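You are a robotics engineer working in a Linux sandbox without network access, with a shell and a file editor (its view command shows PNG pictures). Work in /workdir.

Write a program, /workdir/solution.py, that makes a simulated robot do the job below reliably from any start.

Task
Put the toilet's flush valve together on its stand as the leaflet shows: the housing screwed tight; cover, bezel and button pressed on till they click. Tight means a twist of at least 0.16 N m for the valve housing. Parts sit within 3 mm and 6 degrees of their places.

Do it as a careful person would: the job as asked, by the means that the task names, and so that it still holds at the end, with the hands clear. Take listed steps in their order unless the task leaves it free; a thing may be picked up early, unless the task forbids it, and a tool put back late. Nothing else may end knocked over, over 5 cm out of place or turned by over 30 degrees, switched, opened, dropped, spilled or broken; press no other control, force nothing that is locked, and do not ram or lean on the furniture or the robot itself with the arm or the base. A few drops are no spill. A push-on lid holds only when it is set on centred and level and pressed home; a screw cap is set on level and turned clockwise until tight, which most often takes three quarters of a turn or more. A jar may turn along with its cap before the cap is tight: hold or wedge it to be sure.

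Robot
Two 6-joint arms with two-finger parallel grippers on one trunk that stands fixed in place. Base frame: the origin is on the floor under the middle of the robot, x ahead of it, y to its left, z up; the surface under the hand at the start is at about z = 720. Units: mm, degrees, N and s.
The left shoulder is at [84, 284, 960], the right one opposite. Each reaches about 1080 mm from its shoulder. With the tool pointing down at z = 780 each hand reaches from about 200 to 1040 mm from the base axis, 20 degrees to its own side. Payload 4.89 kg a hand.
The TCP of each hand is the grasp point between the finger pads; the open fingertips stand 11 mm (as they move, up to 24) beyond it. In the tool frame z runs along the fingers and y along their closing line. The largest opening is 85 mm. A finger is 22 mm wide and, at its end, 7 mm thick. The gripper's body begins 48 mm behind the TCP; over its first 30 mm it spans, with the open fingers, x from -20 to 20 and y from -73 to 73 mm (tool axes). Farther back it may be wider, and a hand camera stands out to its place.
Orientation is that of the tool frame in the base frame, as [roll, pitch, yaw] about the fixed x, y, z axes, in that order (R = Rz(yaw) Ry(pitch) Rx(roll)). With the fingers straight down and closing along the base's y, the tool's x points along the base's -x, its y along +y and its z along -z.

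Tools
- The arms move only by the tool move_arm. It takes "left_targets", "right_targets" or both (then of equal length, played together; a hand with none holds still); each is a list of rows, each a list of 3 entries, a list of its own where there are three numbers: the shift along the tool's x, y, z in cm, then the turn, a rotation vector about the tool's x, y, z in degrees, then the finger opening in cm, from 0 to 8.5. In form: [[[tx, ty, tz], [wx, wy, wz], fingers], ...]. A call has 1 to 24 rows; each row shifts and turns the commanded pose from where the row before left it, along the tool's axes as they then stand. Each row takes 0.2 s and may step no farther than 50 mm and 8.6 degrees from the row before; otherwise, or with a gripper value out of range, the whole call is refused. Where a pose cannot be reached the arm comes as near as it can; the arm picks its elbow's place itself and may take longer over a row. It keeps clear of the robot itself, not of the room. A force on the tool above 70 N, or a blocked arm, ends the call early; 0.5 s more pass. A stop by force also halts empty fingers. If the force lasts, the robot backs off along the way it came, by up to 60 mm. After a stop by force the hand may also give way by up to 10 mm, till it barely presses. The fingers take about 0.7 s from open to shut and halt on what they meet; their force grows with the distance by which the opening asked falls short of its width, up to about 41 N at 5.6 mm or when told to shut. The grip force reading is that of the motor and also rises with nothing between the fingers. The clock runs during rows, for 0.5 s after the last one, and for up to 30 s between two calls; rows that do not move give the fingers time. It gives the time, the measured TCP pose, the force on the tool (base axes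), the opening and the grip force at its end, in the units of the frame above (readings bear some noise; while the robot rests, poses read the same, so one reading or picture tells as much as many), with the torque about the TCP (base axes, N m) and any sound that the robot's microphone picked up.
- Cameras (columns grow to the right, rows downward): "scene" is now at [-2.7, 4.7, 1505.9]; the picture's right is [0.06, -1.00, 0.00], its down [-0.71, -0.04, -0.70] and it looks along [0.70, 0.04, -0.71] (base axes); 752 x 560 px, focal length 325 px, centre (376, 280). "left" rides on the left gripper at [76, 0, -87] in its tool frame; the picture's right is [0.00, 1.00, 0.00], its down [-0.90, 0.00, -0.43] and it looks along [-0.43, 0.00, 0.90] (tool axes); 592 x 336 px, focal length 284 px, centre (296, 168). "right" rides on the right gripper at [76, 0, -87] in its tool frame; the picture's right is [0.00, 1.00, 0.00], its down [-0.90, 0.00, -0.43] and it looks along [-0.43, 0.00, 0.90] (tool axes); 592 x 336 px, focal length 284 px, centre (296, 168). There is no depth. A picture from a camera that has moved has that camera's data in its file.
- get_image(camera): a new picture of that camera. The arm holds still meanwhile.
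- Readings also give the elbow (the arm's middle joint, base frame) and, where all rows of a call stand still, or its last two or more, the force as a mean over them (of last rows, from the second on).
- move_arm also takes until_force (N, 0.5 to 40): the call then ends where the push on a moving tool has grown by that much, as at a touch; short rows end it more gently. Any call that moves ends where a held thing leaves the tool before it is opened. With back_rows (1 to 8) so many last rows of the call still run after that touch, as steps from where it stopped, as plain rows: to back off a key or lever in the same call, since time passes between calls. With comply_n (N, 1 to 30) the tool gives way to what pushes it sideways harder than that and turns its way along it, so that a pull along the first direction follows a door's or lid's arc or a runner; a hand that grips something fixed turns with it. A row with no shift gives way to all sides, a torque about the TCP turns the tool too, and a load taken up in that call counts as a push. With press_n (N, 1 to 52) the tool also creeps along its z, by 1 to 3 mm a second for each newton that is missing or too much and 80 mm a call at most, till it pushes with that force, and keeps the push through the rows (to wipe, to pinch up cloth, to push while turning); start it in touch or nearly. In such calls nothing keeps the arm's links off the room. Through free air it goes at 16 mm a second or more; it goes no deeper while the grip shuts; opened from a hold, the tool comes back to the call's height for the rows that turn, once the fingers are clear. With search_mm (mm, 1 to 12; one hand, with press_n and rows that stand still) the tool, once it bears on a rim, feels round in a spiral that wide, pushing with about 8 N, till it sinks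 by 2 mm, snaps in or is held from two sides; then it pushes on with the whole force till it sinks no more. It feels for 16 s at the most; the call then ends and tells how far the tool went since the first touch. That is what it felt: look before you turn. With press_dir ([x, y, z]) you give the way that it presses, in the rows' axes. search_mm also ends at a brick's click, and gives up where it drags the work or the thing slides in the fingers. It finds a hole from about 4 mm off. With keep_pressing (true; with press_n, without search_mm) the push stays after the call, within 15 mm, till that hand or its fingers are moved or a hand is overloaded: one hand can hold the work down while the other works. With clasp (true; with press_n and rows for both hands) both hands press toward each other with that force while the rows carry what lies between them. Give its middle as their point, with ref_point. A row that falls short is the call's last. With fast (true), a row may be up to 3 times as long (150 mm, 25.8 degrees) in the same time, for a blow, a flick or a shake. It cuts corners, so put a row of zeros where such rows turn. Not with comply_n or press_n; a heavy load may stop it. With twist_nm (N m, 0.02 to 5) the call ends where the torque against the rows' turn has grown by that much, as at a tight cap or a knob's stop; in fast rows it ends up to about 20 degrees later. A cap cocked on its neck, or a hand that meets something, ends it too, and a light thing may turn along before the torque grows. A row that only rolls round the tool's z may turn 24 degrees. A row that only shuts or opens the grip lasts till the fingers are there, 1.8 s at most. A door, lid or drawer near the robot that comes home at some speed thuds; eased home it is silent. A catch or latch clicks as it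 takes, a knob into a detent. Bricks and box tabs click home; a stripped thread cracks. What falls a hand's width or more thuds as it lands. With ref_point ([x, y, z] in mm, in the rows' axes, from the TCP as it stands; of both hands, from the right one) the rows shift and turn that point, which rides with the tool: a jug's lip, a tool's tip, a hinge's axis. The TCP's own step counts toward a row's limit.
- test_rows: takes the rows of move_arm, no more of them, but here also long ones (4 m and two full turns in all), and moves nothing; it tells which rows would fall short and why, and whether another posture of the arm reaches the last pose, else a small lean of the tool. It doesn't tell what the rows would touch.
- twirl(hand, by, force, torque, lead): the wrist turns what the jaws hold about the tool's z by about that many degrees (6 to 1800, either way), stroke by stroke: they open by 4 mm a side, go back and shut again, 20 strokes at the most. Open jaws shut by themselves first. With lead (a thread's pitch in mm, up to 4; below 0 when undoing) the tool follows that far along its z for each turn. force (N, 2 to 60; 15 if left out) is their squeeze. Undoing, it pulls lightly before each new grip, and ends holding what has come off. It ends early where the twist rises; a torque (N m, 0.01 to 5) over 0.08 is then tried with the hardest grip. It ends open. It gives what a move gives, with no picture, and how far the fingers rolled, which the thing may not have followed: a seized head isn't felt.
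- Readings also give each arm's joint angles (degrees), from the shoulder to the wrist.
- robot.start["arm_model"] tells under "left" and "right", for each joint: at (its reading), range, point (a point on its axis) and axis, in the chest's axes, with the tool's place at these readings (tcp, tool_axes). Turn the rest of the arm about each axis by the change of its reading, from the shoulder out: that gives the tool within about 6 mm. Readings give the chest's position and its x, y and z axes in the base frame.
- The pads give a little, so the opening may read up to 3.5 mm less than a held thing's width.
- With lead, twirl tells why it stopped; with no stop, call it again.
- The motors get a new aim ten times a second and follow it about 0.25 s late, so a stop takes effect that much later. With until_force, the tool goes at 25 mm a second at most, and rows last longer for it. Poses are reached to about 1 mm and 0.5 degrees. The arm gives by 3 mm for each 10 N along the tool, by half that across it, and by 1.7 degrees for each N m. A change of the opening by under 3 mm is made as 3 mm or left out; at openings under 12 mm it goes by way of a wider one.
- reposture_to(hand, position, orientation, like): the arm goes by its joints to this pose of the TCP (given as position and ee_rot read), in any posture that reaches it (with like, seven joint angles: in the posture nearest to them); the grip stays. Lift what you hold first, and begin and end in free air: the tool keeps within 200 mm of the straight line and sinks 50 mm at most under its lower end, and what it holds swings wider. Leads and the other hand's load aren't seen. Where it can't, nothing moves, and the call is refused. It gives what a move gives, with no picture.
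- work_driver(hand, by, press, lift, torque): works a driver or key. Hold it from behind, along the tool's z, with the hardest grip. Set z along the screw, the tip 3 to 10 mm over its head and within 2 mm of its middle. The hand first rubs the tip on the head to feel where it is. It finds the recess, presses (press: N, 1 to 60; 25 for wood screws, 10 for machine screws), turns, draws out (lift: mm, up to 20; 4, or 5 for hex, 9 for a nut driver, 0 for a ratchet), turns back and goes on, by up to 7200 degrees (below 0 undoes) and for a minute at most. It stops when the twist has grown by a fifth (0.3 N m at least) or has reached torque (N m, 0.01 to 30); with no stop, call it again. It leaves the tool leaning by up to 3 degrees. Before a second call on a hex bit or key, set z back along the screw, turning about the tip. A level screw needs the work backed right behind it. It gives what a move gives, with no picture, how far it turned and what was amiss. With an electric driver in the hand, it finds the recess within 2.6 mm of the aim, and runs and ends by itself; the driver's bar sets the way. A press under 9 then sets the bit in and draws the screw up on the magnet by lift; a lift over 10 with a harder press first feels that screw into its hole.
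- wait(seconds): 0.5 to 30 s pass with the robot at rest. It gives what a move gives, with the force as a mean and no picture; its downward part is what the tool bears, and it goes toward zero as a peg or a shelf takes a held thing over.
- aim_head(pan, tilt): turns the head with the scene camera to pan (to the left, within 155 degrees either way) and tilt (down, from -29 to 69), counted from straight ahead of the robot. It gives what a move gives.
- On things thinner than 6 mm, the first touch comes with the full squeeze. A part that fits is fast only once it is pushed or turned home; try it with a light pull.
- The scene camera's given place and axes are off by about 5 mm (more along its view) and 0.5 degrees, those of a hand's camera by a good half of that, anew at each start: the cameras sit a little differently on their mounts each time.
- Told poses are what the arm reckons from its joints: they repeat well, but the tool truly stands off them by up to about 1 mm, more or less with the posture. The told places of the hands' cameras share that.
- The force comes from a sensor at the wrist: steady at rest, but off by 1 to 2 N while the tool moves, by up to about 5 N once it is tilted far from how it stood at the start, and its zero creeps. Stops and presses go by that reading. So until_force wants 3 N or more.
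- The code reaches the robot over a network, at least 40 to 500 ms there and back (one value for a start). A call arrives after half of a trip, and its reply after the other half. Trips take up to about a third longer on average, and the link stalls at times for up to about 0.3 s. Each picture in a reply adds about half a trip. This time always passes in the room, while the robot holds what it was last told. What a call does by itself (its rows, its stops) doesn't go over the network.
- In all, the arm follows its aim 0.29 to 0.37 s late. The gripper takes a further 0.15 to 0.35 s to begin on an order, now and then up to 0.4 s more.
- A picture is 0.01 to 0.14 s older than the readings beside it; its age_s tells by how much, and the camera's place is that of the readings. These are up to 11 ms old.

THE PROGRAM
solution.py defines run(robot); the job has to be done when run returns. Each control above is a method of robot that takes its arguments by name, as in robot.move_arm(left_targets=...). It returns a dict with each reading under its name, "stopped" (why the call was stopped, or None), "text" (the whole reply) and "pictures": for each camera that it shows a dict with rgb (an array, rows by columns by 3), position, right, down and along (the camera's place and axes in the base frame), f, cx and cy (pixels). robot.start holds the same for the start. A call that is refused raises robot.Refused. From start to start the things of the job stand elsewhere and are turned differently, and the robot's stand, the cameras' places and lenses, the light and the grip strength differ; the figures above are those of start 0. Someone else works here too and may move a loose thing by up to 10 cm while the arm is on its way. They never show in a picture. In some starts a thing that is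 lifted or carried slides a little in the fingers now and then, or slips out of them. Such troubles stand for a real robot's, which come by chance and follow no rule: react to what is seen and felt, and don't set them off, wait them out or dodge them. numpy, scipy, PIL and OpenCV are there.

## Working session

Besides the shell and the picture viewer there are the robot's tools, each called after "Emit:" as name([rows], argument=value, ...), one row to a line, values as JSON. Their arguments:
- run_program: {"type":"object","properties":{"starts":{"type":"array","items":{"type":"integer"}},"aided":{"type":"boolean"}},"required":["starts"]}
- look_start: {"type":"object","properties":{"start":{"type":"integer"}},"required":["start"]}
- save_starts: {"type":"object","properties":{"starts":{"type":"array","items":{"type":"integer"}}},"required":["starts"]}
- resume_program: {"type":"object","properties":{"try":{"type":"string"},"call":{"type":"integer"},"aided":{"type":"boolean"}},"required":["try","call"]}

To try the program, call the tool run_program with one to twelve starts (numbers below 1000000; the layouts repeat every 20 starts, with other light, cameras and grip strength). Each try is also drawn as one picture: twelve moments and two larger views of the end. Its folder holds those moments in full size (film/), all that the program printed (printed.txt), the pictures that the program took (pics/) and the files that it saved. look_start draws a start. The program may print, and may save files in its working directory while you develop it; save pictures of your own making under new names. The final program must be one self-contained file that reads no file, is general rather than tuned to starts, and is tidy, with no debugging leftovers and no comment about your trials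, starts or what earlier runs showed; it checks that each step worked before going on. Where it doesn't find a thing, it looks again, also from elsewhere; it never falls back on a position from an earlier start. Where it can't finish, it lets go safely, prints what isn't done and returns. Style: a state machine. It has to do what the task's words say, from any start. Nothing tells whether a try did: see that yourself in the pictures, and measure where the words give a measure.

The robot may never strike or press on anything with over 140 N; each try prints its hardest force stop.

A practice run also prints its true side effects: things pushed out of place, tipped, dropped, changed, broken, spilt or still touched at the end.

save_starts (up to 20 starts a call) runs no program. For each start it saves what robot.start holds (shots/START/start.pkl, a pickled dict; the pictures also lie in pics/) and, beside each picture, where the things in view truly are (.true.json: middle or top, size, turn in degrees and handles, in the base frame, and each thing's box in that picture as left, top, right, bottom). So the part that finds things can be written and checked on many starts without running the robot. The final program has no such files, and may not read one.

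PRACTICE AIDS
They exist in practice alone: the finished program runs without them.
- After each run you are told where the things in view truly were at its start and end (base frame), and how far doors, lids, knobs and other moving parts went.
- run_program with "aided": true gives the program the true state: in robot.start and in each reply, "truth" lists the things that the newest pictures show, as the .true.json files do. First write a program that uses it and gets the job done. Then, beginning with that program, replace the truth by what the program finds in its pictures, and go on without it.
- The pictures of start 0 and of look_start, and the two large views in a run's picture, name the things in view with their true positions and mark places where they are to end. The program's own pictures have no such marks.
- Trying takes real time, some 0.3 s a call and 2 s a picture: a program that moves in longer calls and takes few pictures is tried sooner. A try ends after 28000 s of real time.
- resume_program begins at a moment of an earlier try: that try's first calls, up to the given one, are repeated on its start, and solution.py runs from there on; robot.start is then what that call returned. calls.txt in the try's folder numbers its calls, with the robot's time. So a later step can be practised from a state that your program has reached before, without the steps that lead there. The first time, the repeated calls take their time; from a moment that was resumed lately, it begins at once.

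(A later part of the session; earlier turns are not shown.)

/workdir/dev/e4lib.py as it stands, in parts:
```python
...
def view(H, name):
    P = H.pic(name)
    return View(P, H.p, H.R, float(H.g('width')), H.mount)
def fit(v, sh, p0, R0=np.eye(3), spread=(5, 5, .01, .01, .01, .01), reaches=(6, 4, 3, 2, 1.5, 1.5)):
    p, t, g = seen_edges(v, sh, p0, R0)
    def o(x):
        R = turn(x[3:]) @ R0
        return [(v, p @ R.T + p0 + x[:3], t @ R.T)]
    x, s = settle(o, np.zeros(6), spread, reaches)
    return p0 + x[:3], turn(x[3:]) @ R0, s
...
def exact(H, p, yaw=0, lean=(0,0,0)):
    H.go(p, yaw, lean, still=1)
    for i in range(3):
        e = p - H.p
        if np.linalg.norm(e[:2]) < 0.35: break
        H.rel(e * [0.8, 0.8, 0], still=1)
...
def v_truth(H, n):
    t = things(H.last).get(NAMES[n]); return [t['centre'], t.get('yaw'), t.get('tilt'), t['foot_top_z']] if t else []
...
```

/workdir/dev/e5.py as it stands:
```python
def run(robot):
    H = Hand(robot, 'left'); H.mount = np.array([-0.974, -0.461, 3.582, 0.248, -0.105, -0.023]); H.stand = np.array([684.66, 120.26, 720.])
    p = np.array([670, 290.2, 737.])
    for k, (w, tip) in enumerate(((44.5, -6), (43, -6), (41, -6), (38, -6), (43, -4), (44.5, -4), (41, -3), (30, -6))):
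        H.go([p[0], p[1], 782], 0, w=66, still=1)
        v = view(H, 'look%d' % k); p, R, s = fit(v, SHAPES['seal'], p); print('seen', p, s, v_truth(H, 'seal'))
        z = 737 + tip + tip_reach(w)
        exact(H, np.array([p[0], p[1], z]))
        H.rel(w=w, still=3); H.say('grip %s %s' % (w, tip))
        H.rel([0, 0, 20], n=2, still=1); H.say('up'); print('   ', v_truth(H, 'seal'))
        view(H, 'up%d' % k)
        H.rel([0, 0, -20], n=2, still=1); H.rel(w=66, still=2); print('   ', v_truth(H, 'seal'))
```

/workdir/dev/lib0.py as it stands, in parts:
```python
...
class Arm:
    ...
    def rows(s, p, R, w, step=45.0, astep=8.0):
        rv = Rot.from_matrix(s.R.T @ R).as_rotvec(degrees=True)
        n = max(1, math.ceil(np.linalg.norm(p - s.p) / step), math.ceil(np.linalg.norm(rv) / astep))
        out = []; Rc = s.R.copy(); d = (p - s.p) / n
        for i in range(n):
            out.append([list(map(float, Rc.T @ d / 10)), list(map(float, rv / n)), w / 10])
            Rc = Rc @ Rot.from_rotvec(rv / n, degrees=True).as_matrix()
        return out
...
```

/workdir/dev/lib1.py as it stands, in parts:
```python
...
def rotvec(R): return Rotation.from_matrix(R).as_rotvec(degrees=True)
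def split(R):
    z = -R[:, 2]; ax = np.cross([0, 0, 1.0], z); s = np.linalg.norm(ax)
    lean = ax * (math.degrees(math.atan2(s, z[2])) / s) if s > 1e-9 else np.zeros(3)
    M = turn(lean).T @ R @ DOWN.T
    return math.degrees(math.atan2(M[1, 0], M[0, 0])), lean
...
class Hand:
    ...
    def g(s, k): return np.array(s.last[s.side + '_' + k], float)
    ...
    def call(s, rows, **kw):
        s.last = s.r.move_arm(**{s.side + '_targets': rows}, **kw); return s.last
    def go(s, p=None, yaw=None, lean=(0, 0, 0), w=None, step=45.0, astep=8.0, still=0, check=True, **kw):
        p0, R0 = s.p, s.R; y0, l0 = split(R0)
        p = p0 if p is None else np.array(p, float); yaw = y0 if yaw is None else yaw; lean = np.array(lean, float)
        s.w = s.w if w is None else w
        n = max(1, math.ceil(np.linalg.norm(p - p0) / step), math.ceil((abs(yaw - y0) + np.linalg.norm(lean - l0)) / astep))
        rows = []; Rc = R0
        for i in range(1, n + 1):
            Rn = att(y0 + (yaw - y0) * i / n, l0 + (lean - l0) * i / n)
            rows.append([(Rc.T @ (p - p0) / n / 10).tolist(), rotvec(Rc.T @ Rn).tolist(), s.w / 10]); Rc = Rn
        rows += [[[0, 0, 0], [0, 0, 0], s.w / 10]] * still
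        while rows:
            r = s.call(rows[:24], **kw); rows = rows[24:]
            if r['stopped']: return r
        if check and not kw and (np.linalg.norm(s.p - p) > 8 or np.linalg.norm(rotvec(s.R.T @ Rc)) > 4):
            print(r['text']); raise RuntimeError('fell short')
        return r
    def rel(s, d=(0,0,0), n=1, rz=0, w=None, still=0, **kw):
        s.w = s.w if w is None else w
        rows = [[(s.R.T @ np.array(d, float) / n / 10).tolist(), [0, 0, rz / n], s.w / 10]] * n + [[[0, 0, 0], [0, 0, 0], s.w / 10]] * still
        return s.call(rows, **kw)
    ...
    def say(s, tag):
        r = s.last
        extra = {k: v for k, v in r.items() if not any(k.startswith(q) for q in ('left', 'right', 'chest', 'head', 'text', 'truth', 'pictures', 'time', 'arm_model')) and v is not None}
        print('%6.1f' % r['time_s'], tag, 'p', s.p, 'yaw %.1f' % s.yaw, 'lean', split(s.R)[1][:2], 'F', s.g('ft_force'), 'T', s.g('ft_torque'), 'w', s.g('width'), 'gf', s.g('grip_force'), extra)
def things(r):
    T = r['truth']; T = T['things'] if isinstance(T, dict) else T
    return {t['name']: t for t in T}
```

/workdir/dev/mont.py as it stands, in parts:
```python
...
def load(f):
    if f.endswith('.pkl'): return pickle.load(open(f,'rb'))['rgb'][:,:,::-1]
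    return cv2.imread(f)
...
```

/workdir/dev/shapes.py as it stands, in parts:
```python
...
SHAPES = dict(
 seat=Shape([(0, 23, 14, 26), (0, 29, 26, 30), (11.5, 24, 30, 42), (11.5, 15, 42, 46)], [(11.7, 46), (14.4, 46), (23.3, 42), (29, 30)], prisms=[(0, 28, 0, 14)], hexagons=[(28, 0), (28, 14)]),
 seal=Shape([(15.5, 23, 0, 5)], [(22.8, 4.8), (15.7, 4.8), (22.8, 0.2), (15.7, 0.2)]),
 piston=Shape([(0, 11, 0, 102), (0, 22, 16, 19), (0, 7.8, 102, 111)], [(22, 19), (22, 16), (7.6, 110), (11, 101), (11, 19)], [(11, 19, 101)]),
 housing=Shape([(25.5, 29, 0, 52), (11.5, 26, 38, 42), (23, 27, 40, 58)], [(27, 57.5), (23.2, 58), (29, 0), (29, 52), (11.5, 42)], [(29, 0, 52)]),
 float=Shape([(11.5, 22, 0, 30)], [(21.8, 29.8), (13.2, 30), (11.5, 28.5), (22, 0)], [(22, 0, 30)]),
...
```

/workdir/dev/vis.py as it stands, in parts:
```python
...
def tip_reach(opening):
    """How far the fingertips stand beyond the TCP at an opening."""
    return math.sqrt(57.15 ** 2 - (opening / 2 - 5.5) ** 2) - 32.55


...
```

View /workdir/pics/m.jpg

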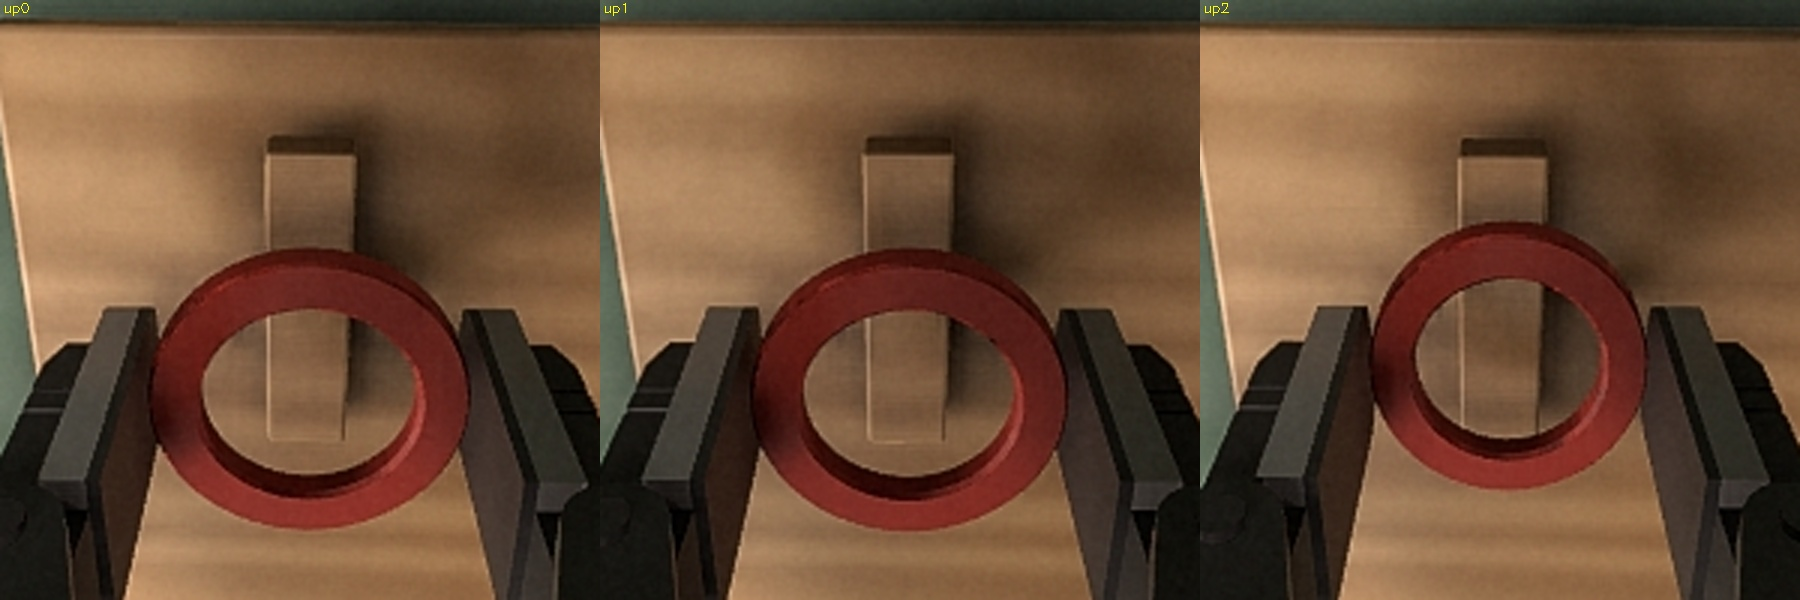

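```bash
cd /workdir; python3 - <<'EOF'
s=open('dev/lib1.py').read()
s=s.replace("""        s.last = s.r.move_arm(**{s.side + '_targets': rows}, **kw); return s.last""","""        s.last = s.r.move_arm(**{s.side + '_targets': rows}, **kw)
        with open('log.txt', 'a') as f:
            r = s.last
            print(r['time_s'], s.side, len(rows), np.array([q[0] for q in rows]).sum(0) * 10, rows[-1][2], kw, '->', s.p, s.g('ft_force'), s.g('width'), s.g('grip_force'), [l for l in r['text'].split('\\n') if not l.startswith(('left', 'right', 'chest', 'head', 'time'))], file=f)
        return s.last""")
s=s.replace("print(r['text']); raise RuntimeError('fell short')","print('FELL SHORT', s.p, p)")
open('dev/lib1.py','w').write(s)
s=open('dev/e5.py').read()
s=s.replace("((44.5, -6), (43, -6), (41, -6), (38, -6), (43, -4), (44.5, -4), (41, -3), (30, -6))","((43, -4), (44.5, -4), (41, -6), (43, -6), (44, -6), (43, -4), (41, -6), (38, -6))")
s=s.replace("H.rel([0, 0, 20], n=2, still=1)","H.rel([0, 0, 30], n=2, still=1)").replace("H.rel([0, 0, -20], n=2","H.rel([0, 0, -30], n=2")
s=s.replace("H.say('grip %s %s' % (w, tip))","print('grip', w, tip, H.g('width'), H.g('grip_force'), v_truth(H, 'seal'))").replace("H.say('up'); ","").replace("print('seen', p, s, v_truth(H, 'seal'))","")
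open('dev/e5.py','w').write(s)
EOF
cat dev/lib1.py dev/vis.py dev/shapes.py dev/e4lib.py dev/e5.py > solution.py
```

```text
(no output)
```

Emit:
resume_program(try="runs/008_start0", call=43, aided=true)

```text
start 0: the program ran to its end; ended at 157 s after 79 calls; force stops 0; side effects: none; picture: runs/010_start0/film.png
truly, at the start (base frame, mm): valve stand middle [685.0, 120.0, 732.0], turned -90.0 degrees; valve seat middle [775.0, 290.0, 752.0], turned -90.0 degrees; rubber seal middle [670.0, 290.0, 739.0], turned -90.0 degrees; valve piston middle [787.0, -40.0, 787.0], turned -90.0 degrees; valve float middle [775.0, 390.0, 744.0], turned -90.0 degrees; spacer ring middle [670.0, 390.0, 735.0], turned -90.0 degrees; valve housing middle [789.0, -164.0, 758.0], turned -90.0 degrees; valve cover middle [661.0, -164.0, 744.0], turned -90.0 degrees; button bezel middle [661.0, -36.0, 742.0], turned -90.0 degrees; flush button middle [725.0, -96.0, 738.0], turned -90.0 degrees; seal board middle [725.0, 340.0, 728.0], turned -90.0 degrees; housing board middle [725.0, -100.0, 734.0], turned -90.0 degrees
truly, at the end (base frame, mm): valve stand middle [685.0, 120.0, 732.0], turned -90.0 degrees; valve seat middle [684.0, 120.0, 757.0], turned -90.0 degrees; rubber seal middle [671.0, 290.0, 739.0], turned -90.0 degrees; valve piston middle [787.0, -40.0, 787.0], turned -90.0 degrees; spacer ring middle [670.0, 390.0, 735.0], turned -90.0 degrees; valve housing middle [789.0, -164.0, 758.0], turned -90.0 degrees; valve cover middle [661.0, -164.0, 744.0], turned -90.0 degrees; button bezel middle [661.0, -36.0, 742.0], turned -90.0 degrees; flush button middle [725.0, -96.0, 738.0], turned -90.0 degrees; seal board middle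 [725.0, 340.0, 728.0], turned -90.0 degrees; housing board middle [725.0, -100.0, 734.0], turned -90.0 degrees; flush valve leaflet middle [998.0, 147.0, 853.0], turned -91.0 degrees; small towel middle [987.0, 585.0, 742.0], its own corners [[957.0, 583.0, 723.0], [871.0, 521.0, 751.0], [918.0, 546.0, 779.0], [1075.0, 713.0, 728.0]], 26% lying open
grip 43 -4 43.5 0.6 [[670.0, 291.0, 739.0], -90.0, 0, [737.0, 742.0]]
    [[670.0, 291.0, 769.0], -90.0, 0, [767.0, 772.0]]
    [[670.0, 291.0, 739.0], -90.0, 0, [737.0, 742.0]]
grip 44.5 -4 44.8 0.4 [[670.0, 291.0, 740.0], -90.0, 0, [737.0, 742.0]]
    [[670.0, 291.0, 769.0], -90.0, 0, [767.0, 772.0]]
    [[670.0, 291.0, 739.0], -90.0, 0, [737.0, 742.0]]
grip 41 -6 40.8 0.9 [[670.0, 292.0, 739.0], -90.0, 0, [737.0, 742.0]]
    [[670.0, 292.0, 739.0], -90.0, 0, [737.0, 742.0]]
    [[670.0, 292.0, 739.0], -90.0, 0, [737.0, 742.0]]
FELL SHORT [669.9 291.7 771.5] [669.97 291.5  782.  ]
grip 43 -6 42.9 0.6 [[670.0, 292.0, 740.0], -90.0, 0, [737.0, 742.0]]
    [[670.0, 291.0, 761.0], -90.0, 1, [758.0, 763.0]]
    [[670.0, 291.0, 739.0], -90.0, 0, [737.0, 742.0]]
FELL SHORT [670.1 292.7 771.6] [670.23 292.49 782.  ]
grip 44 -6 44.0 0.4 [[670.0, 291.0, 740.0], -90.0, 0, [737.0, 742.0]]
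    [[670.0, 291.0, 770.0], -90.0, 0, [767.0, 772.0]]
    [[670.0, 291.0, 739.0], -90.0, 0, [737.0, 742.0]]
grip 43 -4 43.2 0.7 [[670.0, 291.0, 739.0], -90.0, 0, [737.0, 742.0]]
    [[671.0, 290.0, 741.0], -90.0, 14, [733.0, 749.0]]
    [[671.0, 289.0, 739.0], -90.0, 0, [737.0, 742.0]]
grip 41 -6 40.3 0.7 [[671.0, 289.0, 739.0], -90.0, 0, [737.0, 742.0]]
    [[670.0, 289.0, 761.0], -90.0, 0, [758.0, 764.0]]
    [[671.0, 290.0, 739.0], -90.0, 0, [737.0, 742.0]]
FELL SHORT [670.3 289.3 771.7] [670.44 289.16 782.  ]
grip 38 -6 38.7 1.2 [[671.0, 290.0, 739.0], -90.0, 0, [737.0, 742.0]]
    [[671.0, 290.0, 769.0], -90.0, 0, [766.0, 771.0]]
    [[671.0, 290.0, 739.0], -90.0, 0, [737.0, 742.0]]
```

```bash
cd /workdir/runs/010_start0; cut -c1-200 log.txt | sed -n 1,40p
```

```text
65.9 left 2 [-0.5 -0.5 -0.1] 6.6 {} -> [670.2 289.8 782. ] [-0.1  0.   0.2] 66.4 0.1 []
67.2 left 2 [ 0.34  0.21 26.69] 6.6 {} -> [669.5 289.8 755.6] [-0.2 -0.2  0.5] 66.4 0.1 []
68.3 left 2 [-0.29  0.17 -0.  ] 6.6 {} -> [670.3 290.1 755.4] [-0.1  0.   0.3] 66.4 0.1 []
69.5 left 2 [ 0.35 -0.07  0.  ] 6.6 {} -> [669.4 289.8 755.6] [-0.1  0.1  0. ] 66.4 0.0 []
70.7 left 2 [-0.37  0.17 -0.  ] 6.6 {} -> [670.1 290.7 755.5] [-0.5  0.  -0.1] 66.4 0.1 []
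72.5 left 4 [0. 0. 0.] 4.3 {} -> [670.1 290.7 755.6] [-0.5  0.2  0.2] 43.5 0.6 []
74.0 left 3 [  0.  -0. -30.] 4.3 {} -> [669.8 290.6 785.4] [ 0.1  0.2 -0.8] 43.5 0.3 []
75.5 left 3 [ 0.  0. 30.] 4.3 {} -> [670.3 290.8 755.5] [-0.2  0.   1.3] 43.5 1.1 []
77.4 left 3 [0. 0. 0.] 6.6 {} -> [670.3 290.8 755.5] [-0.2  0.1  0.4] 66.4 0.0 []
78.5 left 2 [  0.44  -0.78 -26.5 ] 6.6 {} -> [669.3 289.6 781.6] [ 0.   0.1 -0.3] 66.4 0.0 []
79.7 left 2 [-0.28  1.53 26.51] 6.6 {} -> [669.9 291.4 755.7] [-0.6  0.2  0.5] 66.4 0.0 []
80.8 left 2 [ 0.26 -0.22 -0.  ] 6.6 {} -> [669.9 291.3 755.7] [-0.4  0.4  0.4] 66.4 0.0 []
81.9 left 2 [ 0.26 -0.14 -0.  ] 6.6 {} -> [669.9 291.3 755.7] [-0.3  0.2  0.4] 66.4 0.0 []
83.0 left 2 [ 0.26 -0.14 -0.  ] 6.6 {} -> [668.9 291.4 755.6] [-0.3  0.3  0.5] 66.4 0.1 []
85.1 left 4 [0. 0. 0.] 4.45 {} -> [668.9 291.4 755.6] [-0.2  0.4  0.3] 44.8 0.4 []
86.4 left 3 [ -0.   0. -30.] 4.45 {} -> [668.9 291.4 785.6] [-0.3 -0.1 -0.7] 44.8 0.8 []
87.8 left 3 [ 0. -0. 30.] 4.45 {} -> [669.2 291.6 755.2] [0.2 0.1 0.9] 44.8 0.5 []
89.7 left 3 [0. 0. 0.] 6.6 {} -> [669.1 291.6 755.2] [0.  0.3 0.4] 66.9 0.0 []
90.8 left 2 [ -0.48  -0.47 -26.8 ] 6.6 {} -> [669.3 290.6 781.8] [-0.2 -0.2 -0.4] 66.9 0.2 []
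92.1 left 2 [-0.67  0.9  28.2 ] 6.6 {} -> [670.5 291.6 754.1] [0.  0.  0.3] 66.9 0.0 []
93.2 left 2 [ 0.43 -0.08 -0.  ] 6.6 {} -> [669.5 291.4 754.2] [-0.2 -0.1  0.4] 66.9 0.0 []
94.3 left 2 [-0.37  0.08  0.  ] 6.6 {} -> [670.6 291.5 754.1] [-0.3 -0.1  0.1] 66.9 0.0 []
95.4 left 2 [ 0.51 -0.   -0.  ] 6.6 {} -> [669.5 291.5 754.4] [-0.2 -0.5  0.1] 66.9 0.2 []
97.5 left 4 [0. 0. 0.] 4.1 {} -> [669.5 291.6 754.4] [-0.3 -0.5 -0.1] 40.8 0.9 []
98.8 left 3 [  0.  -0. -30.] 4.1 {} -> [669.5 291.7 784.2] [ 0.   0.2 -0.7] 40.8 0.0 []
100.2 left 3 [ 0.  0. 30.] 4.1 {} -> [669.9 291.6 763.9] [-6.8  0.  24.2] 41.9 5.5 []
103.0 left 3 [0. 0. 0.] 6.6 {} -> [669.8 291.3 764.5] [ 0.  -0.3  0. ] 66.9 0.1 []
104.0 left 2 [ -0.17   0.23 -17.5 ] 6.6 {} -> [669.9 291.7 771.5] [ 0.2 -0.2 -0.3] 66.9 0.0 []
105.3 left 2 [-0.33  0.76 18.19] 6.6 {} -> [670.4 292.8 753.1] [ 0.  -0.4  0.4] 66.9 0.1 []
106.4 left 2 [ 0.14 -0.25  0.  ] 6.6 {} -> [670.4 292.7 753.2] [-0.2 -0.4  0.2] 66.9 0.0 []
108.5 left 4 [0. 0. 0.] 4.3 {} -> [670.2 291.6 753. ] [-0.2 -0.1  0. ] 42.9 0.6 []
109.8 left 3 [  0.05  -0.16 -30.  ] 4.3 {} -> [670.3 291.8 783.2] [ 0.5 -0.2 -0.6] 42.9 0.6 []
111.2 left 3 [-0.05  0.16 30.  ] 4.3 {} -> [670.2 291.6 763.3] [-6.8 -1.2 24.3] 44.5 6.0 []
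114.0 left 3 [0. 0. 0.] 6.6 {} -> [670.3 291.8 763.8] [-0.5  0.1  0.4] 65.9 0.1 []
115.1 left 2 [  0.1    0.57 -18.2 ] 6.6 {} -> [670.1 292.7 771.6] [-0.1  0.2 -0.6] 65.9 0.0 []
116.3 left 2 [ 0.07 -1.28 18.43] 6.6 {} -> [670.5 291.5 752.8] [-0.1  0.1  0.4] 65.9 0.1 []
117.5 left 2 [ 0.4  -0.04  0.  ] 6.6 {} -> [669.6 291.7 753. ] [ 0.1 -0.1 -0.1] 65.9 0.0 []
118.5 left 2 [-0.32 -0.2  -0.  ] 6.6 {} -> [669.6 291.7 753. ] [-0.2  0.   0.2] 65.9 0.1 []
119.6 left 2 [-0.32 -0.2  -0.  ] 6.6 {} -> [670.3 291.5 752.8] [ 0.2 -0.3  0.2] 65.9 0.0 []
121.5 left 4 [0. 0. 0.] 4.4 {} -> [670.4 290.5 753. ] [-0.1  0.2  0.2] 44.0 0.4 []
```

```bash
cd /workdir; cat > dev/e5.py <<'EOF'
def run(robot):
    T = things(robot.start)
    H = Hand(robot, 'left'); H.mount = np.zeros(6)
    p = np.array(T['rubber seal']['centre']); H.go([p[0], p[1], 800], 0, w=66)
    for k, (w, tip) in enumerate(((44.5, -6), (43, -6), (41, -6), (38, -6), (34, -6), (44.5, -3), (43, -3), (38, -3)) * 3):
        p = np.array(things(H.last)['rubber seal']['centre'])
        z = 737 + tip + tip_reach(w)
        H.go([p[0], p[1], z], 0, w=60, still=1)
        H.rel(w=w, still=3); g = H.g('width'), H.g('grip_force')
        H.rel([0, 0, 12], n=3); a = v_truth(H, 'seal')
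        H.rel([0, 0, 48], n=2, still=1); b = v_truth(H, 'seal')
        print(w, tip, *g, a[2:], b[2:], b[0][:2], p[:2])
        H.rel([0, 0, -(b[3][0] - 738)], n=6, until_force=4) if b[3][0] > 745 else None
        H.rel(w=60, still=2)
EOF
cat dev/lib1.py dev/vis.py dev/shapes.py dev/e4lib.py dev/e5.py > solution.py
```

```text
(no output)
```

Emit:
run_program(starts=[2], aided=true)

```text
start 2: the program ran to its end; ended at 230 s after 135 calls; force stops 0; side effects: none; picture: runs/011_start2/film.png
truly, at the start (base frame, mm): valve stand middle [735.0, 70.0, 732.0], turned -90.0 degrees; valve seat middle [825.0, 240.0, 752.0], turned -90.0 degrees; rubber seal middle [720.0, 240.0, 739.0], turned -90.0 degrees; valve piston middle [837.0, -90.0, 787.0], turned -90.0 degrees; valve float middle [825.0, 340.0, 744.0], turned -90.0 degrees; spacer ring middle [720.0, 340.0, 735.0], turned -90.0 degrees; valve housing middle [839.0, -214.0, 758.0], turned -90.0 degrees; valve cover middle [711.0, -214.0, 744.0], turned -90.0 degrees; button bezel middle [711.0, -86.0, 742.0], turned -90.0 degrees; flush button middle [775.0, -146.0, 738.0], turned -90.0 degrees; seal board middle [775.0, 290.0, 728.0], turned -90.0 degrees; housing board middle [775.0, -150.0, 734.0], turned -90.0 degrees
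truly, at the end (base frame, mm): valve stand middle [735.0, 70.0, 732.0], turned -90.0 degrees; valve seat middle [840.0, 258.0, 752.0], turned -87.0 degrees; rubber seal middle [790.0, 240.0, 731.0], turned 40.0 degrees; valve piston middle [837.0, -90.0, 787.0], turned -90.0 degrees; valve float middle [833.0, 359.0, 744.0], turned -87.0 degrees; spacer ring middle [731.0, 350.0, 735.0], turned -90.0 degrees; valve housing middle [839.0, -214.0, 758.0], turned -90.0 degrees; valve cover middle [711.0, -214.0, 744.0], turned -90.0 degrees; button bezel middle [711.0, -86.0, 742.0], turned -90.0 degrees; flush button middle [775.0, -146.0, 738.0], turned -90.0 degrees; seal board middle [778.0, 307.0, 728.0], turned -84.0 degrees; flush valve leaflet middle [1049.0, 108.0, 853.0], turned -89.0 degrees; housing board middle [775.0, -150.0, 734.0], turned -90.0 degrees; small towel middle [1037.0, 535.0, 742.0], its own corners [[1007.0, 533.0, 723.0], [921.0, 471.0, 751.0], [968.0, 496.0, 779.0], [1125.0, 663.0, 728.0]], 26% lying open
44.5 -6 44.5 0.5 [0, [749.0, 754.0]] [0, [798.0, 803.0]] [720.0, 240.0] [720. 240.]
43 -6 43.5 0.2 [0, [744.0, 749.0]] [0, [737.0, 742.0]] [720.0, 241.0] [720. 241.]
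41 -6 42.0 1.0 [0, [749.0, 754.0]] [0, [789.0, 795.0]] [719.0, 242.0] [720. 241.]
38 -6 38.8 1.0 [0, [749.0, 754.0]] [0, [796.0, 802.0]] [719.0, 238.0] [719. 238.]
34 -6 34.5 2.6 [0, [748.0, 753.0]] [0, [796.0, 801.0]] [719.0, 238.0] [719. 238.]
44.5 -3 45.2 0.7 [0, [749.0, 754.0]] [0, [797.0, 802.0]] [719.0, 238.0] [719. 238.]
43 -3 43.5 1.4 [0, [737.0, 742.0]] [0, [737.0, 742.0]] [719.0, 239.0] [719. 238.]
38 -3 39.2 1.1 [0, [749.0, 754.0]] [0, [797.0, 802.0]] [718.0, 239.0] [719. 239.]
44.5 -6 44.8 1.2 [0, [749.0, 754.0]] [0, [797.0, 802.0]] [718.0, 239.0] [719. 239.]
43 -6 42.8 0.1 [21, [728.0, 751.0]] [21, [728.0, 751.0]] [790.0, 244.0] [719. 239.]
41 -6 40.8 0.1 [20, [728.0, 750.0]] [20, [728.0, 750.0]] [790.0, 242.0] [790. 244.]
38 -6 38.0 0.7 [16, [741.0, 760.0]] [14, [790.0, 806.0]] [790.0, 242.0] [790. 242.]
34 -6 34.8 2.0 [18, [740.0, 760.0]] [18, [787.0, 808.0]] [790.0, 242.0] [790. 242.]
44.5 -3 44.5 0.9 [19, [739.0, 761.0]] [19, [788.0, 810.0]] [790.0, 242.0] [790. 242.]
43 -3 43.5 0.8 [19, [727.0, 750.0]] [19, [727.0, 750.0]] [790.0, 243.0] [790. 242.]
38 -3 38.8 1.4 [19, [739.0, 762.0]] [19, [787.0, 810.0]] [790.0, 243.0] [790. 243.]
44.5 -6 44.8 0.2 [19, [739.0, 762.0]] [19, [787.0, 810.0]] [790.0, 243.0] [790. 243.]
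43 -6 42.8 0.3 [19, [733.0, 757.0]] [20, [727.0, 751.0]] [791.0, 243.0] [791. 243.]
41 -6 41.2 0.4 [20, [727.0, 750.0]] [20, [727.0, 750.0]] [791.0, 242.0] [791. 243.]
38 -6 38.0 0.5 [17, [739.0, 761.0]] [17, [787.0, 808.0]] [792.0, 242.0] [791. 242.]
34 -6 34.5 1.9 [17, [739.0, 760.0]] [17, [788.0, 809.0]] [792.0, 242.0] [792. 242.]
44.5 -3 44.5 0.1 [0, [729.0, 734.0]] [0, [729.0, 734.0]] [790.0, 240.0] [790. 240.]
43 -3 43.2 0.0 [0, [729.0, 734.0]] [0, [729.0, 734.0]] [790.0, 240.0] [790. 240.]
38 -3 38.5 0.1 [0, [729.0, 734.0]] [0, [729.0, 734.0]] [790.0, 240.0] [790. 240.]
```

```bash
cd /workdir/runs/011_start2; cut -c1-220 log.txt | sed -n 48,58p; ls film
```

```text
83.4 left 2 [-0.08 -0.09  5.01] 6.0 {} -> [719.  238.8 752.8] [-0.1  0.3  0.4] 60.5 0.0 []
85.4 left 4 [0. 0. 0.] 4.45 {} -> [719.1 238.7 752.9] [0.1 0.3 0.5] 44.8 1.2 []
86.8 left 3 [  0.06   0.08 -12.  ] 4.45 {} -> [719.2 238.9 765.2] [ 0.3  0.  -0.1] 44.8 0.2 []
88.1 left 3 [  0.25   0.34 -48.  ] 4.45 {} -> [719.1 239.  813. ] [-0.2  0.  -0.2] 44.8 0.8 []
91.2 left 6 [-0.31 -0.41 59.  ] 4.45 {'until_force': 4} -> [719.5 238.9 753.9] [0.  0.2 0.8] 44.8 0.6 []
92.9 left 3 [0. 0. 0.] 6.0 {} -> [719.6 239.  754.1] [0.1 0.2 0.6] 60.8 0.2 []
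94.0 left 2 [0.6  0.   0.79] 6.0 {} -> [719.4 238.8 752.9] [0.3 0.4 0.3] 60.8 0.0 []
96.0 left 4 [0. 0. 0.] 4.3 {} -> [719.1 238.7 754.4] [-0.4 -0.5  0.7] 42.8 0.1 []
97.3 left 3 [ -0.04   0.13 -12.  ] 4.3 {} -> [719.1 239.  765. ] [ 0.   0.1 -0.2] 42.8 0.1 []
98.7 left 3 [ -0.17   0.42 -48.  ] 4.3 {} -> [718.9 238.6 813.5] [ 0.1  0.2 -0.4] 42.8 0.1 []
100.4 left 3 [0. 0. 0.] 6.0 {} -> [718.9 238.6 813.5] [-0.1  0.5 -0.2] 60.8 0.0 []
00_0s.png
01_17s.png
02_35s.png
03_51s.png
04_69s.png
05_87s.png
06_104s.png
07_124s.png
08_147s.png
09_173s.png
10_204s.png
11_230s.png
```

```bash
cd /workdir/runs/004_start6; python3 - <<'EOF'
import pickle,numpy as np
N=dict(seat='valve seat', seal='rubber seal', piston='valve piston', housing='valve housing', float='valve float', cover='valve cover', ring='spacer ring', bezel='button bezel', button='flush button')
for n in N:
    o=[]
    for k in 'hsu':
        P=pickle.load(open(f'{k}_{n}.pkl','rb'));T=P['truth'];T=T['things'] if isinstance(T,dict) else T
        t=[t for t in T if t['name']==N[n]][0]
        o.append((t['centre'],t.get('yaw'),t.get('tilt')))
    print(n,o)
EOF
```

```text
seat [([725.0, 90.0, 886.0], -90.0, 0), ([599.0, -9.0, 997.0], 0.0, 0), ([600.0, -8.0, 994.0], 0.0, 60)]
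seal [([620.0, 90.0, 888.0], -90.0, 0), ([599.0, -10.0, 998.0], 0.0, 0), ([600.0, -9.0, 994.0], 0.0, 60)]
piston [([737.0, -240.0, 862.0], -90.0, 0), ([599.0, -9.0, 973.0], 0.0, 0), ([599.0, -18.0, 982.0], 0.0, 60)]
housing [([739.0, -364.0, 889.0], -90.0, 0), ([599.0, -8.0, 999.0], 0.0, 0), ([599.0, -10.0, 995.0], 0.0, 60)]
float [([725.0, 190.0, 890.0], -90.0, 0), ([599.0, -8.0, 1000.0], 0.0, 0), ([599.0, -11.0, 996.0], 0.0, 60)]
cover [([611.0, -364.0, 890.0], -90.0, 0), ([599.0, -8.0, 999.0], 0.0, 0), ([599.0, -10.0, 996.0], 0.0, 60)]
ring [([620.0, 190.0, 882.0], -90.0, 0), ([598.0, -9.0, 992.0], 0.0, 0), ([599.0, -5.0, 991.0], 0.0, 60)]
bezel [([611.0, -236.0, 889.0], -90.0, 0), ([599.0, -9.0, 999.0], 0.0, 0), ([599.0, -10.0, 995.0], 0.0, 60)]
button [([675.0, -296.0, 887.0], -90.0, 0), ([599.0, -9.0, 998.0], -8.0, 0), ([599.0, -9.0, 994.0], -4.0, 60)]
```

```bash
cd /workdir; cat > dev/e6.py <<'EOF'
def run(robot):
    T = things(robot.start)
    H = Hand(robot, 'left'); H.mount = np.array([-0.974, -0.461, 3.582, 0.248, -0.105, -0.023]); H.stand = np.array([684.66, 120.26, 720.])
    p = np.array([670, 290.2, 737.]); seat = None
    for k, (mode, dx, dy) in enumerate((('wall', 0, 0), ('wall', 1, 0), ('wall', 0, 1.5), (37, 0, 0), (37, 1.5, 0), (37, 0, 1.5), (44.5, 0, 0), (44.5, 1.5, 0), (44.5, 0, -1.5))):
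        H.go([p[0], p[1], p[2] + 45], 0, w=66, still=1)
        v = view(H, 'look%d' % k); p, R, s = fit(v, SHAPES['seal'], p, spread=(5, 5, 2, 1, 1, .01)); print('seen', p, rotvec(R), s, v_truth(H, 'seal'))
        if k: p[2] = v_truth(H, 'seal')[3][0]
        else: p[2] = 737
        if mode == 'wall':
            H.go([p[0], p[1] + 17, p[2] + 40], 0, w=19, still=2)
            exact(H, np.array([p[0], p[1] + 17, p[2] + 1.2 + tip_reach(12)]))
            H.rel(w=6, still=3); off = p - H.p; wo = 18
        else:
            exact(H, np.array([p[0], p[1], p[2] + (0.7 if k else -3) + tip_reach(mode)]))
            H.rel(w=mode, still=3); off = p - H.p; wo = 56
        print(mode, dx, dy, 'grip', H.g('width'), H.g('grip_force'), v_truth(H, 'seal'))
        H.go([H.p[0], H.p[1], 830], 0, step=15, still=1); print('  up', H.p + off, v_truth(H, 'seal'))
        view(H, 'up%d' % k)
        if seat is None: seat = np.array([684.3, 120.3, 0.])
        H.go(seat + [0, 0, 800] - off, 0)
        exact(H, seat + [dx, dy, 785] - off)
        H.rel([0, 0, -10], n=5, until_force=4); print('  touch', H.p + off, v_truth(H, 'seal'))
        H.rel(w=wo, still=3); print('  open', v_truth(H, 'seal'))
        H.rel([0, 0, 25]); print('  left', v_truth(H, 'seal'))
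        t = v_truth(H, 'seal'); p = np.array([t[0][0], t[0][1], t[3][0]])
EOF
cat dev/lib1.py dev/vis.py dev/shapes.py dev/e4lib.py dev/e6.py > solution.py
```

```text
(no output)
```

Emit:
resume_program(try="runs/008_start0", call=43, aided=true)

```text
start 0: the program ran to its end; ended at 223 s after 134 calls; force stops 0; side effects: none; picture: runs/012_start0/film.png
truly, at the start (base frame, mm): valve stand middle [685.0, 120.0, 732.0], turned -90.0 degrees; valve seat middle [775.0, 290.0, 752.0], turned -90.0 degrees; rubber seal middle [670.0, 290.0, 739.0], turned -90.0 degrees; valve piston middle [787.0, -40.0, 787.0], turned -90.0 degrees; valve float middle [775.0, 390.0, 744.0], turned -90.0 degrees; spacer ring middle [670.0, 390.0, 735.0], turned -90.0 degrees; valve housing middle [789.0, -164.0, 758.0], turned -90.0 degrees; valve cover middle [661.0, -164.0, 744.0], turned -90.0 degrees; button bezel middle [661.0, -36.0, 742.0], turned -90.0 degrees; flush button middle [725.0, -96.0, 738.0], turned -90.0 degrees; seal board middle [725.0, 340.0, 728.0], turned -90.0 degrees; housing board middle [725.0, -100.0, 734.0], turned -90.0 degrees
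truly, at the end (base frame, mm): valve stand middle [685.0, 120.0, 732.0], turned -90.0 degrees; valve seat middle [685.0, 120.0, 757.0], turned -92.0 degrees; rubber seal middle [686.0, 120.0, 779.0], turned -94.0 degrees; valve piston middle [787.0, -40.0, 787.0], turned -90.0 degrees; valve float middle [775.0, 390.0, 744.0], turned -90.0 degrees; spacer ring middle [670.0, 390.0, 735.0], turned -90.0 degrees; valve housing middle [789.0, -164.0, 758.0], turned -90.0 degrees; valve cover middle [661.0, -164.0, 744.0], turned -90.0 degrees; button bezel middle [661.0, -36.0, 742.0], turned -90.0 degrees; flush button middle [725.0, -96.0, 738.0], turned -90.0 degrees; housing board middle [725.0, -100.0, 734.0], turned -90.0 degrees; seal board middle [725.0, 340.0, 728.0], turned -90.0 degrees; flush valve leaflet middle [998.0, 147.0, 853.0], turned -91.0 degrees
120.06 783.2 ] [[685.0, 120.0, 787.0], -91.0, 3, [783.0, 791.0]]
  open [[686.0, 119.0, 780.0], -92.0, 3, [776.0, 784.0]]
  left [[686.0, 119.0, 780.0], -92.0, 3, [776.0, 784.0]]
seen [685.62 119.06 776.32] [ 0.89  0.61 -0.  ] 0.8579881656804734 [[686.0, 119.0, 780.0], -92.0, 3, [776.0, 784.0]]
37 1.5 0 grip 46.1 33.0 [[686.0, 119.0, 780.0], -92.0, 3, [776.0, 784.0]]
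  up [685.82 119.16 806.9 ] [[686.0, 119.0, 810.0], -92.0, 3, [806.0, 815.0]]
  touch [686.12 119.96 776.  ] [[686.0, 120.0, 780.0], -92.0, 3, [776.0, 784.0]]
  open [[686.0, 120.0, 780.0], -92.0, 3, [776.0, 784.0]]
  left [[686.0, 120.0, 780.0], -92.0, 3, [776.0, 784.0]]
seen [685.89 120.28 776.32] [ 0.95  0.61 -0.  ] 0.8165680473372781 [[686.0, 120.0, 780.0], -92.0, 3, [776.0, 784.0]]
37 0 1.5 grip 46.1 40.2 [[686.0, 120.0, 780.0], -92.0, 3, [776.0, 784.0]]
  up [686.09 120.58 806.  ] [[686.0, 121.0, 810.0], -92.0, 3, [806.0, 814.0]]
  touch [685.09 121.38 784.4 ] [[685.0, 121.0, 788.0], -92.0, 2, [785.0, 792.0]]
  open [[685.0, 119.0, 779.0], -92.0, 2, [776.0, 783.0]]
  left [[685.0, 119.0, 779.0], -92.0, 2, [776.0, 783.0]]
seen [685.55 118.97 776.48] [ 1.17  0.44 -0.  ] 0.863905325443787 [[685.0, 119.0, 779.0], -92.0, 2, [776.0, 783.0]]
44.5 0 0 grip 46.1 7.1 [[685.0, 119.0, 780.0], -92.0, 2, [776.0, 783.0]]
  up [685.35 118.87 808.  ] [[685.0, 119.0, 812.0], -92.0, 3, [808.0, 815.0]]
  touch [685.15 120.17 783.7 ] [[685.0, 120.0, 787.0], -92.0, 2, [783.0, 791.0]]
  open [[686.0, 119.0, 779.0], -92.0, 2, [776.0, 783.0]]
  left [[686.0, 119.0, 779.0], -92.0, 2, [776.0, 783.0]]
seen [685.95 119.11 776.18] [ 1.17  0.44 -0.  ] 0.8698224852071006 [[686.0, 119.0, 779.0], -92.0, 2, [776.0, 783.0]]
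44.5 1.5 0 grip 46.1 4.2 [[686.0, 120.0, 779.0], -92.0, 2, [776.0, 783.0]]
  up [686.15 118.91 807.3 ] [[686.0, 120.0, 811.0], -92.0, 3, [807.0, 814.0]]
  touch [685.25 119.81 784.2 ] [[685.0, 121.0, 788.0], -92.0, 4, [784.0, 793.0]]
  open [[686.0, 119.0, 779.0], -94.0, 2, [776.0, 783.0]]
  left [[686.0, 119.0, 779.0], -94.0, 2, [776.0, 783.0]]
seen [685.6  119.77 776.76] [ 1.01  0.38 -0.  ] 0.8224852071005917 [[686.0, 119.0, 779.0], -94.0, 2, [776.0, 783.0]]
44.5 0 -1.5 grip 46.1 7.1 [[686.0, 120.0, 779.0], -93.0, 2, [776.0, 783.0]]
  up [685.1  119.77 807.4 ] [[685.0, 120.0, 811.0], -93.0, 3, [806.0, 815.0]]
  touch [684.   119.17 784.3 ] [[684.0, 120.0, 788.0], -93.0, 2, [784.0, 792.0]]
  open [[686.0, 120.0, 779.0], -94.0, 2, [776.0, 783.0]]
  left [[686.0, 120.0, 779.0], -94.0, 2, [776.0, 783.0]]
```

```bash
cd /workdir/runs/012_start0; cut -c1-200 printed.txt | head -32
```

```text
seen [670.04 290.01 736.64] [ 0.41 -0.1  -0.  ] 0.8875739644970414 [[670.0, 290.0, 739.0], -90.0, 0, [737.0, 742.0]]
wall 0 0 grip 11.2 28.6 [[669.0, 289.0, 740.0], -92.0, 0, [737.0, 742.0]]
  up [670.34 290.81 804.7 ] [[670.0, 290.0, 807.0], -92.0, 0, [805.0, 810.0]]
  touch [684.64 120.41 778.8 ] [[684.0, 120.0, 781.0], -92.0, 0, [779.0, 784.0]]
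  open [[684.0, 120.0, 780.0], -92.0, 3, [777.0, 784.0]]
  left [[684.0, 120.0, 780.0], -92.0, 3, [777.0, 784.0]]
seen [684.16 120.13 777.02] [ 1.04 -0.35 -0.  ] 0.8757396449704142 [[684.0, 120.0, 780.0], -92.0, 3, [777.0, 784.0]]
wall 1 0 grip 11.2 34.7 [[684.0, 119.0, 780.0], -92.0, 2, [776.0, 784.0]]
  up [684.16 121.23 800.4 ] [[684.0, 121.0, 803.0], -92.0, 2, [800.0, 807.0]]
  touch [685.46 120.13 777.1 ] [[686.0, 119.0, 780.0], -92.0, 2, [777.0, 784.0]]
  open [[686.0, 120.0, 780.0], -92.0, 3, [776.0, 784.0]]
  left [[686.0, 120.0, 780.0], -92.0, 3, [776.0, 784.0]]
seen [685.73 119.64 776.52] [0.77 0.36 0.  ] 0.7337278106508875 [[686.0, 120.0, 780.0], -92.0, 3, [776.0, 784.0]]
wall 0 1.5 grip 11.2 28.9 [[686.0, 119.0, 780.0], -92.0, 3, [776.0, 784.0]]
  up [685.53 119.44 798.7 ] [[686.0, 119.0, 802.0], -92.0, 4, [798.0, 807.0]]
  touch [684.93 120.74 784.  ] [[685.0, 120.0, 788.0], -92.0, 4, [783.0, 792.0]]
  open [[686.0, 119.0, 780.0], -91.0, 4, [776.0, 784.0]]
  left [[686.0, 119.0, 780.0], -91.0, 4, [776.0, 784.0]]
seen [685.79 119.36 776.71] [ 1.13  0.54 -0.  ] 0.7810650887573964 [[686.0, 119.0, 780.0], -91.0, 4, [776.0, 784.0]]
37 0 0 grip 46.1 39.8 [[686.0, 119.0, 780.0], -92.0, 4, [776.0, 784.0]]
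  up [685.79 119.16 805.5 ] [[686.0, 119.0, 809.0], -92.0, 4, [805.0, 814.0]]
  touch [684.89 120.06 783.2 ] [[685.0, 120.0, 787.0], -91.0, 3, [783.0, 791.0]]
  open [[686.0, 119.0, 780.0], -92.0, 3, [776.0, 784.0]]
  left [[686.0, 119.0, 780.0], -92.0, 3, [776.0, 784.0]]
seen [685.62 119.06 776.32] [ 0.89  0.61 -0.  ] 0.8579881656804734 [[686.0, 119.0, 780.0], -92.0, 3, [776.0, 784.0]]
37 1.5 0 grip 46.1 33.0 [[686.0, 119.0, 780.0], -92.0, 3, [776.0, 784.0]]
  up [685.82 119.16 806.9 ] [[686.0, 119.0, 810.0], -92.0, 3, [806.0, 815.0]]
  touch [686.12 119.96 776.  ] [[686.0, 120.0, 780.0], -92.0, 3, [776.0, 784.0]]
  open [[686.0, 120.0, 780.0], -92.0, 3, [776.0, 784.0]]
  left [[686.0, 120.0, 780.0], -92.0, 3, [776.0, 784.0]]
seen [685.89 120.28 776.32] [ 0.95  0.61 -0.  ] 0.8165680473372781 [[686.0, 120.0, 780.0], -92.0, 3, [776.0, 784.0]]
37 0 1.5 grip 46.1 40.2 [[686.0, 120.0, 780.0], -92.0, 3, [776.0, 784.0]]
```

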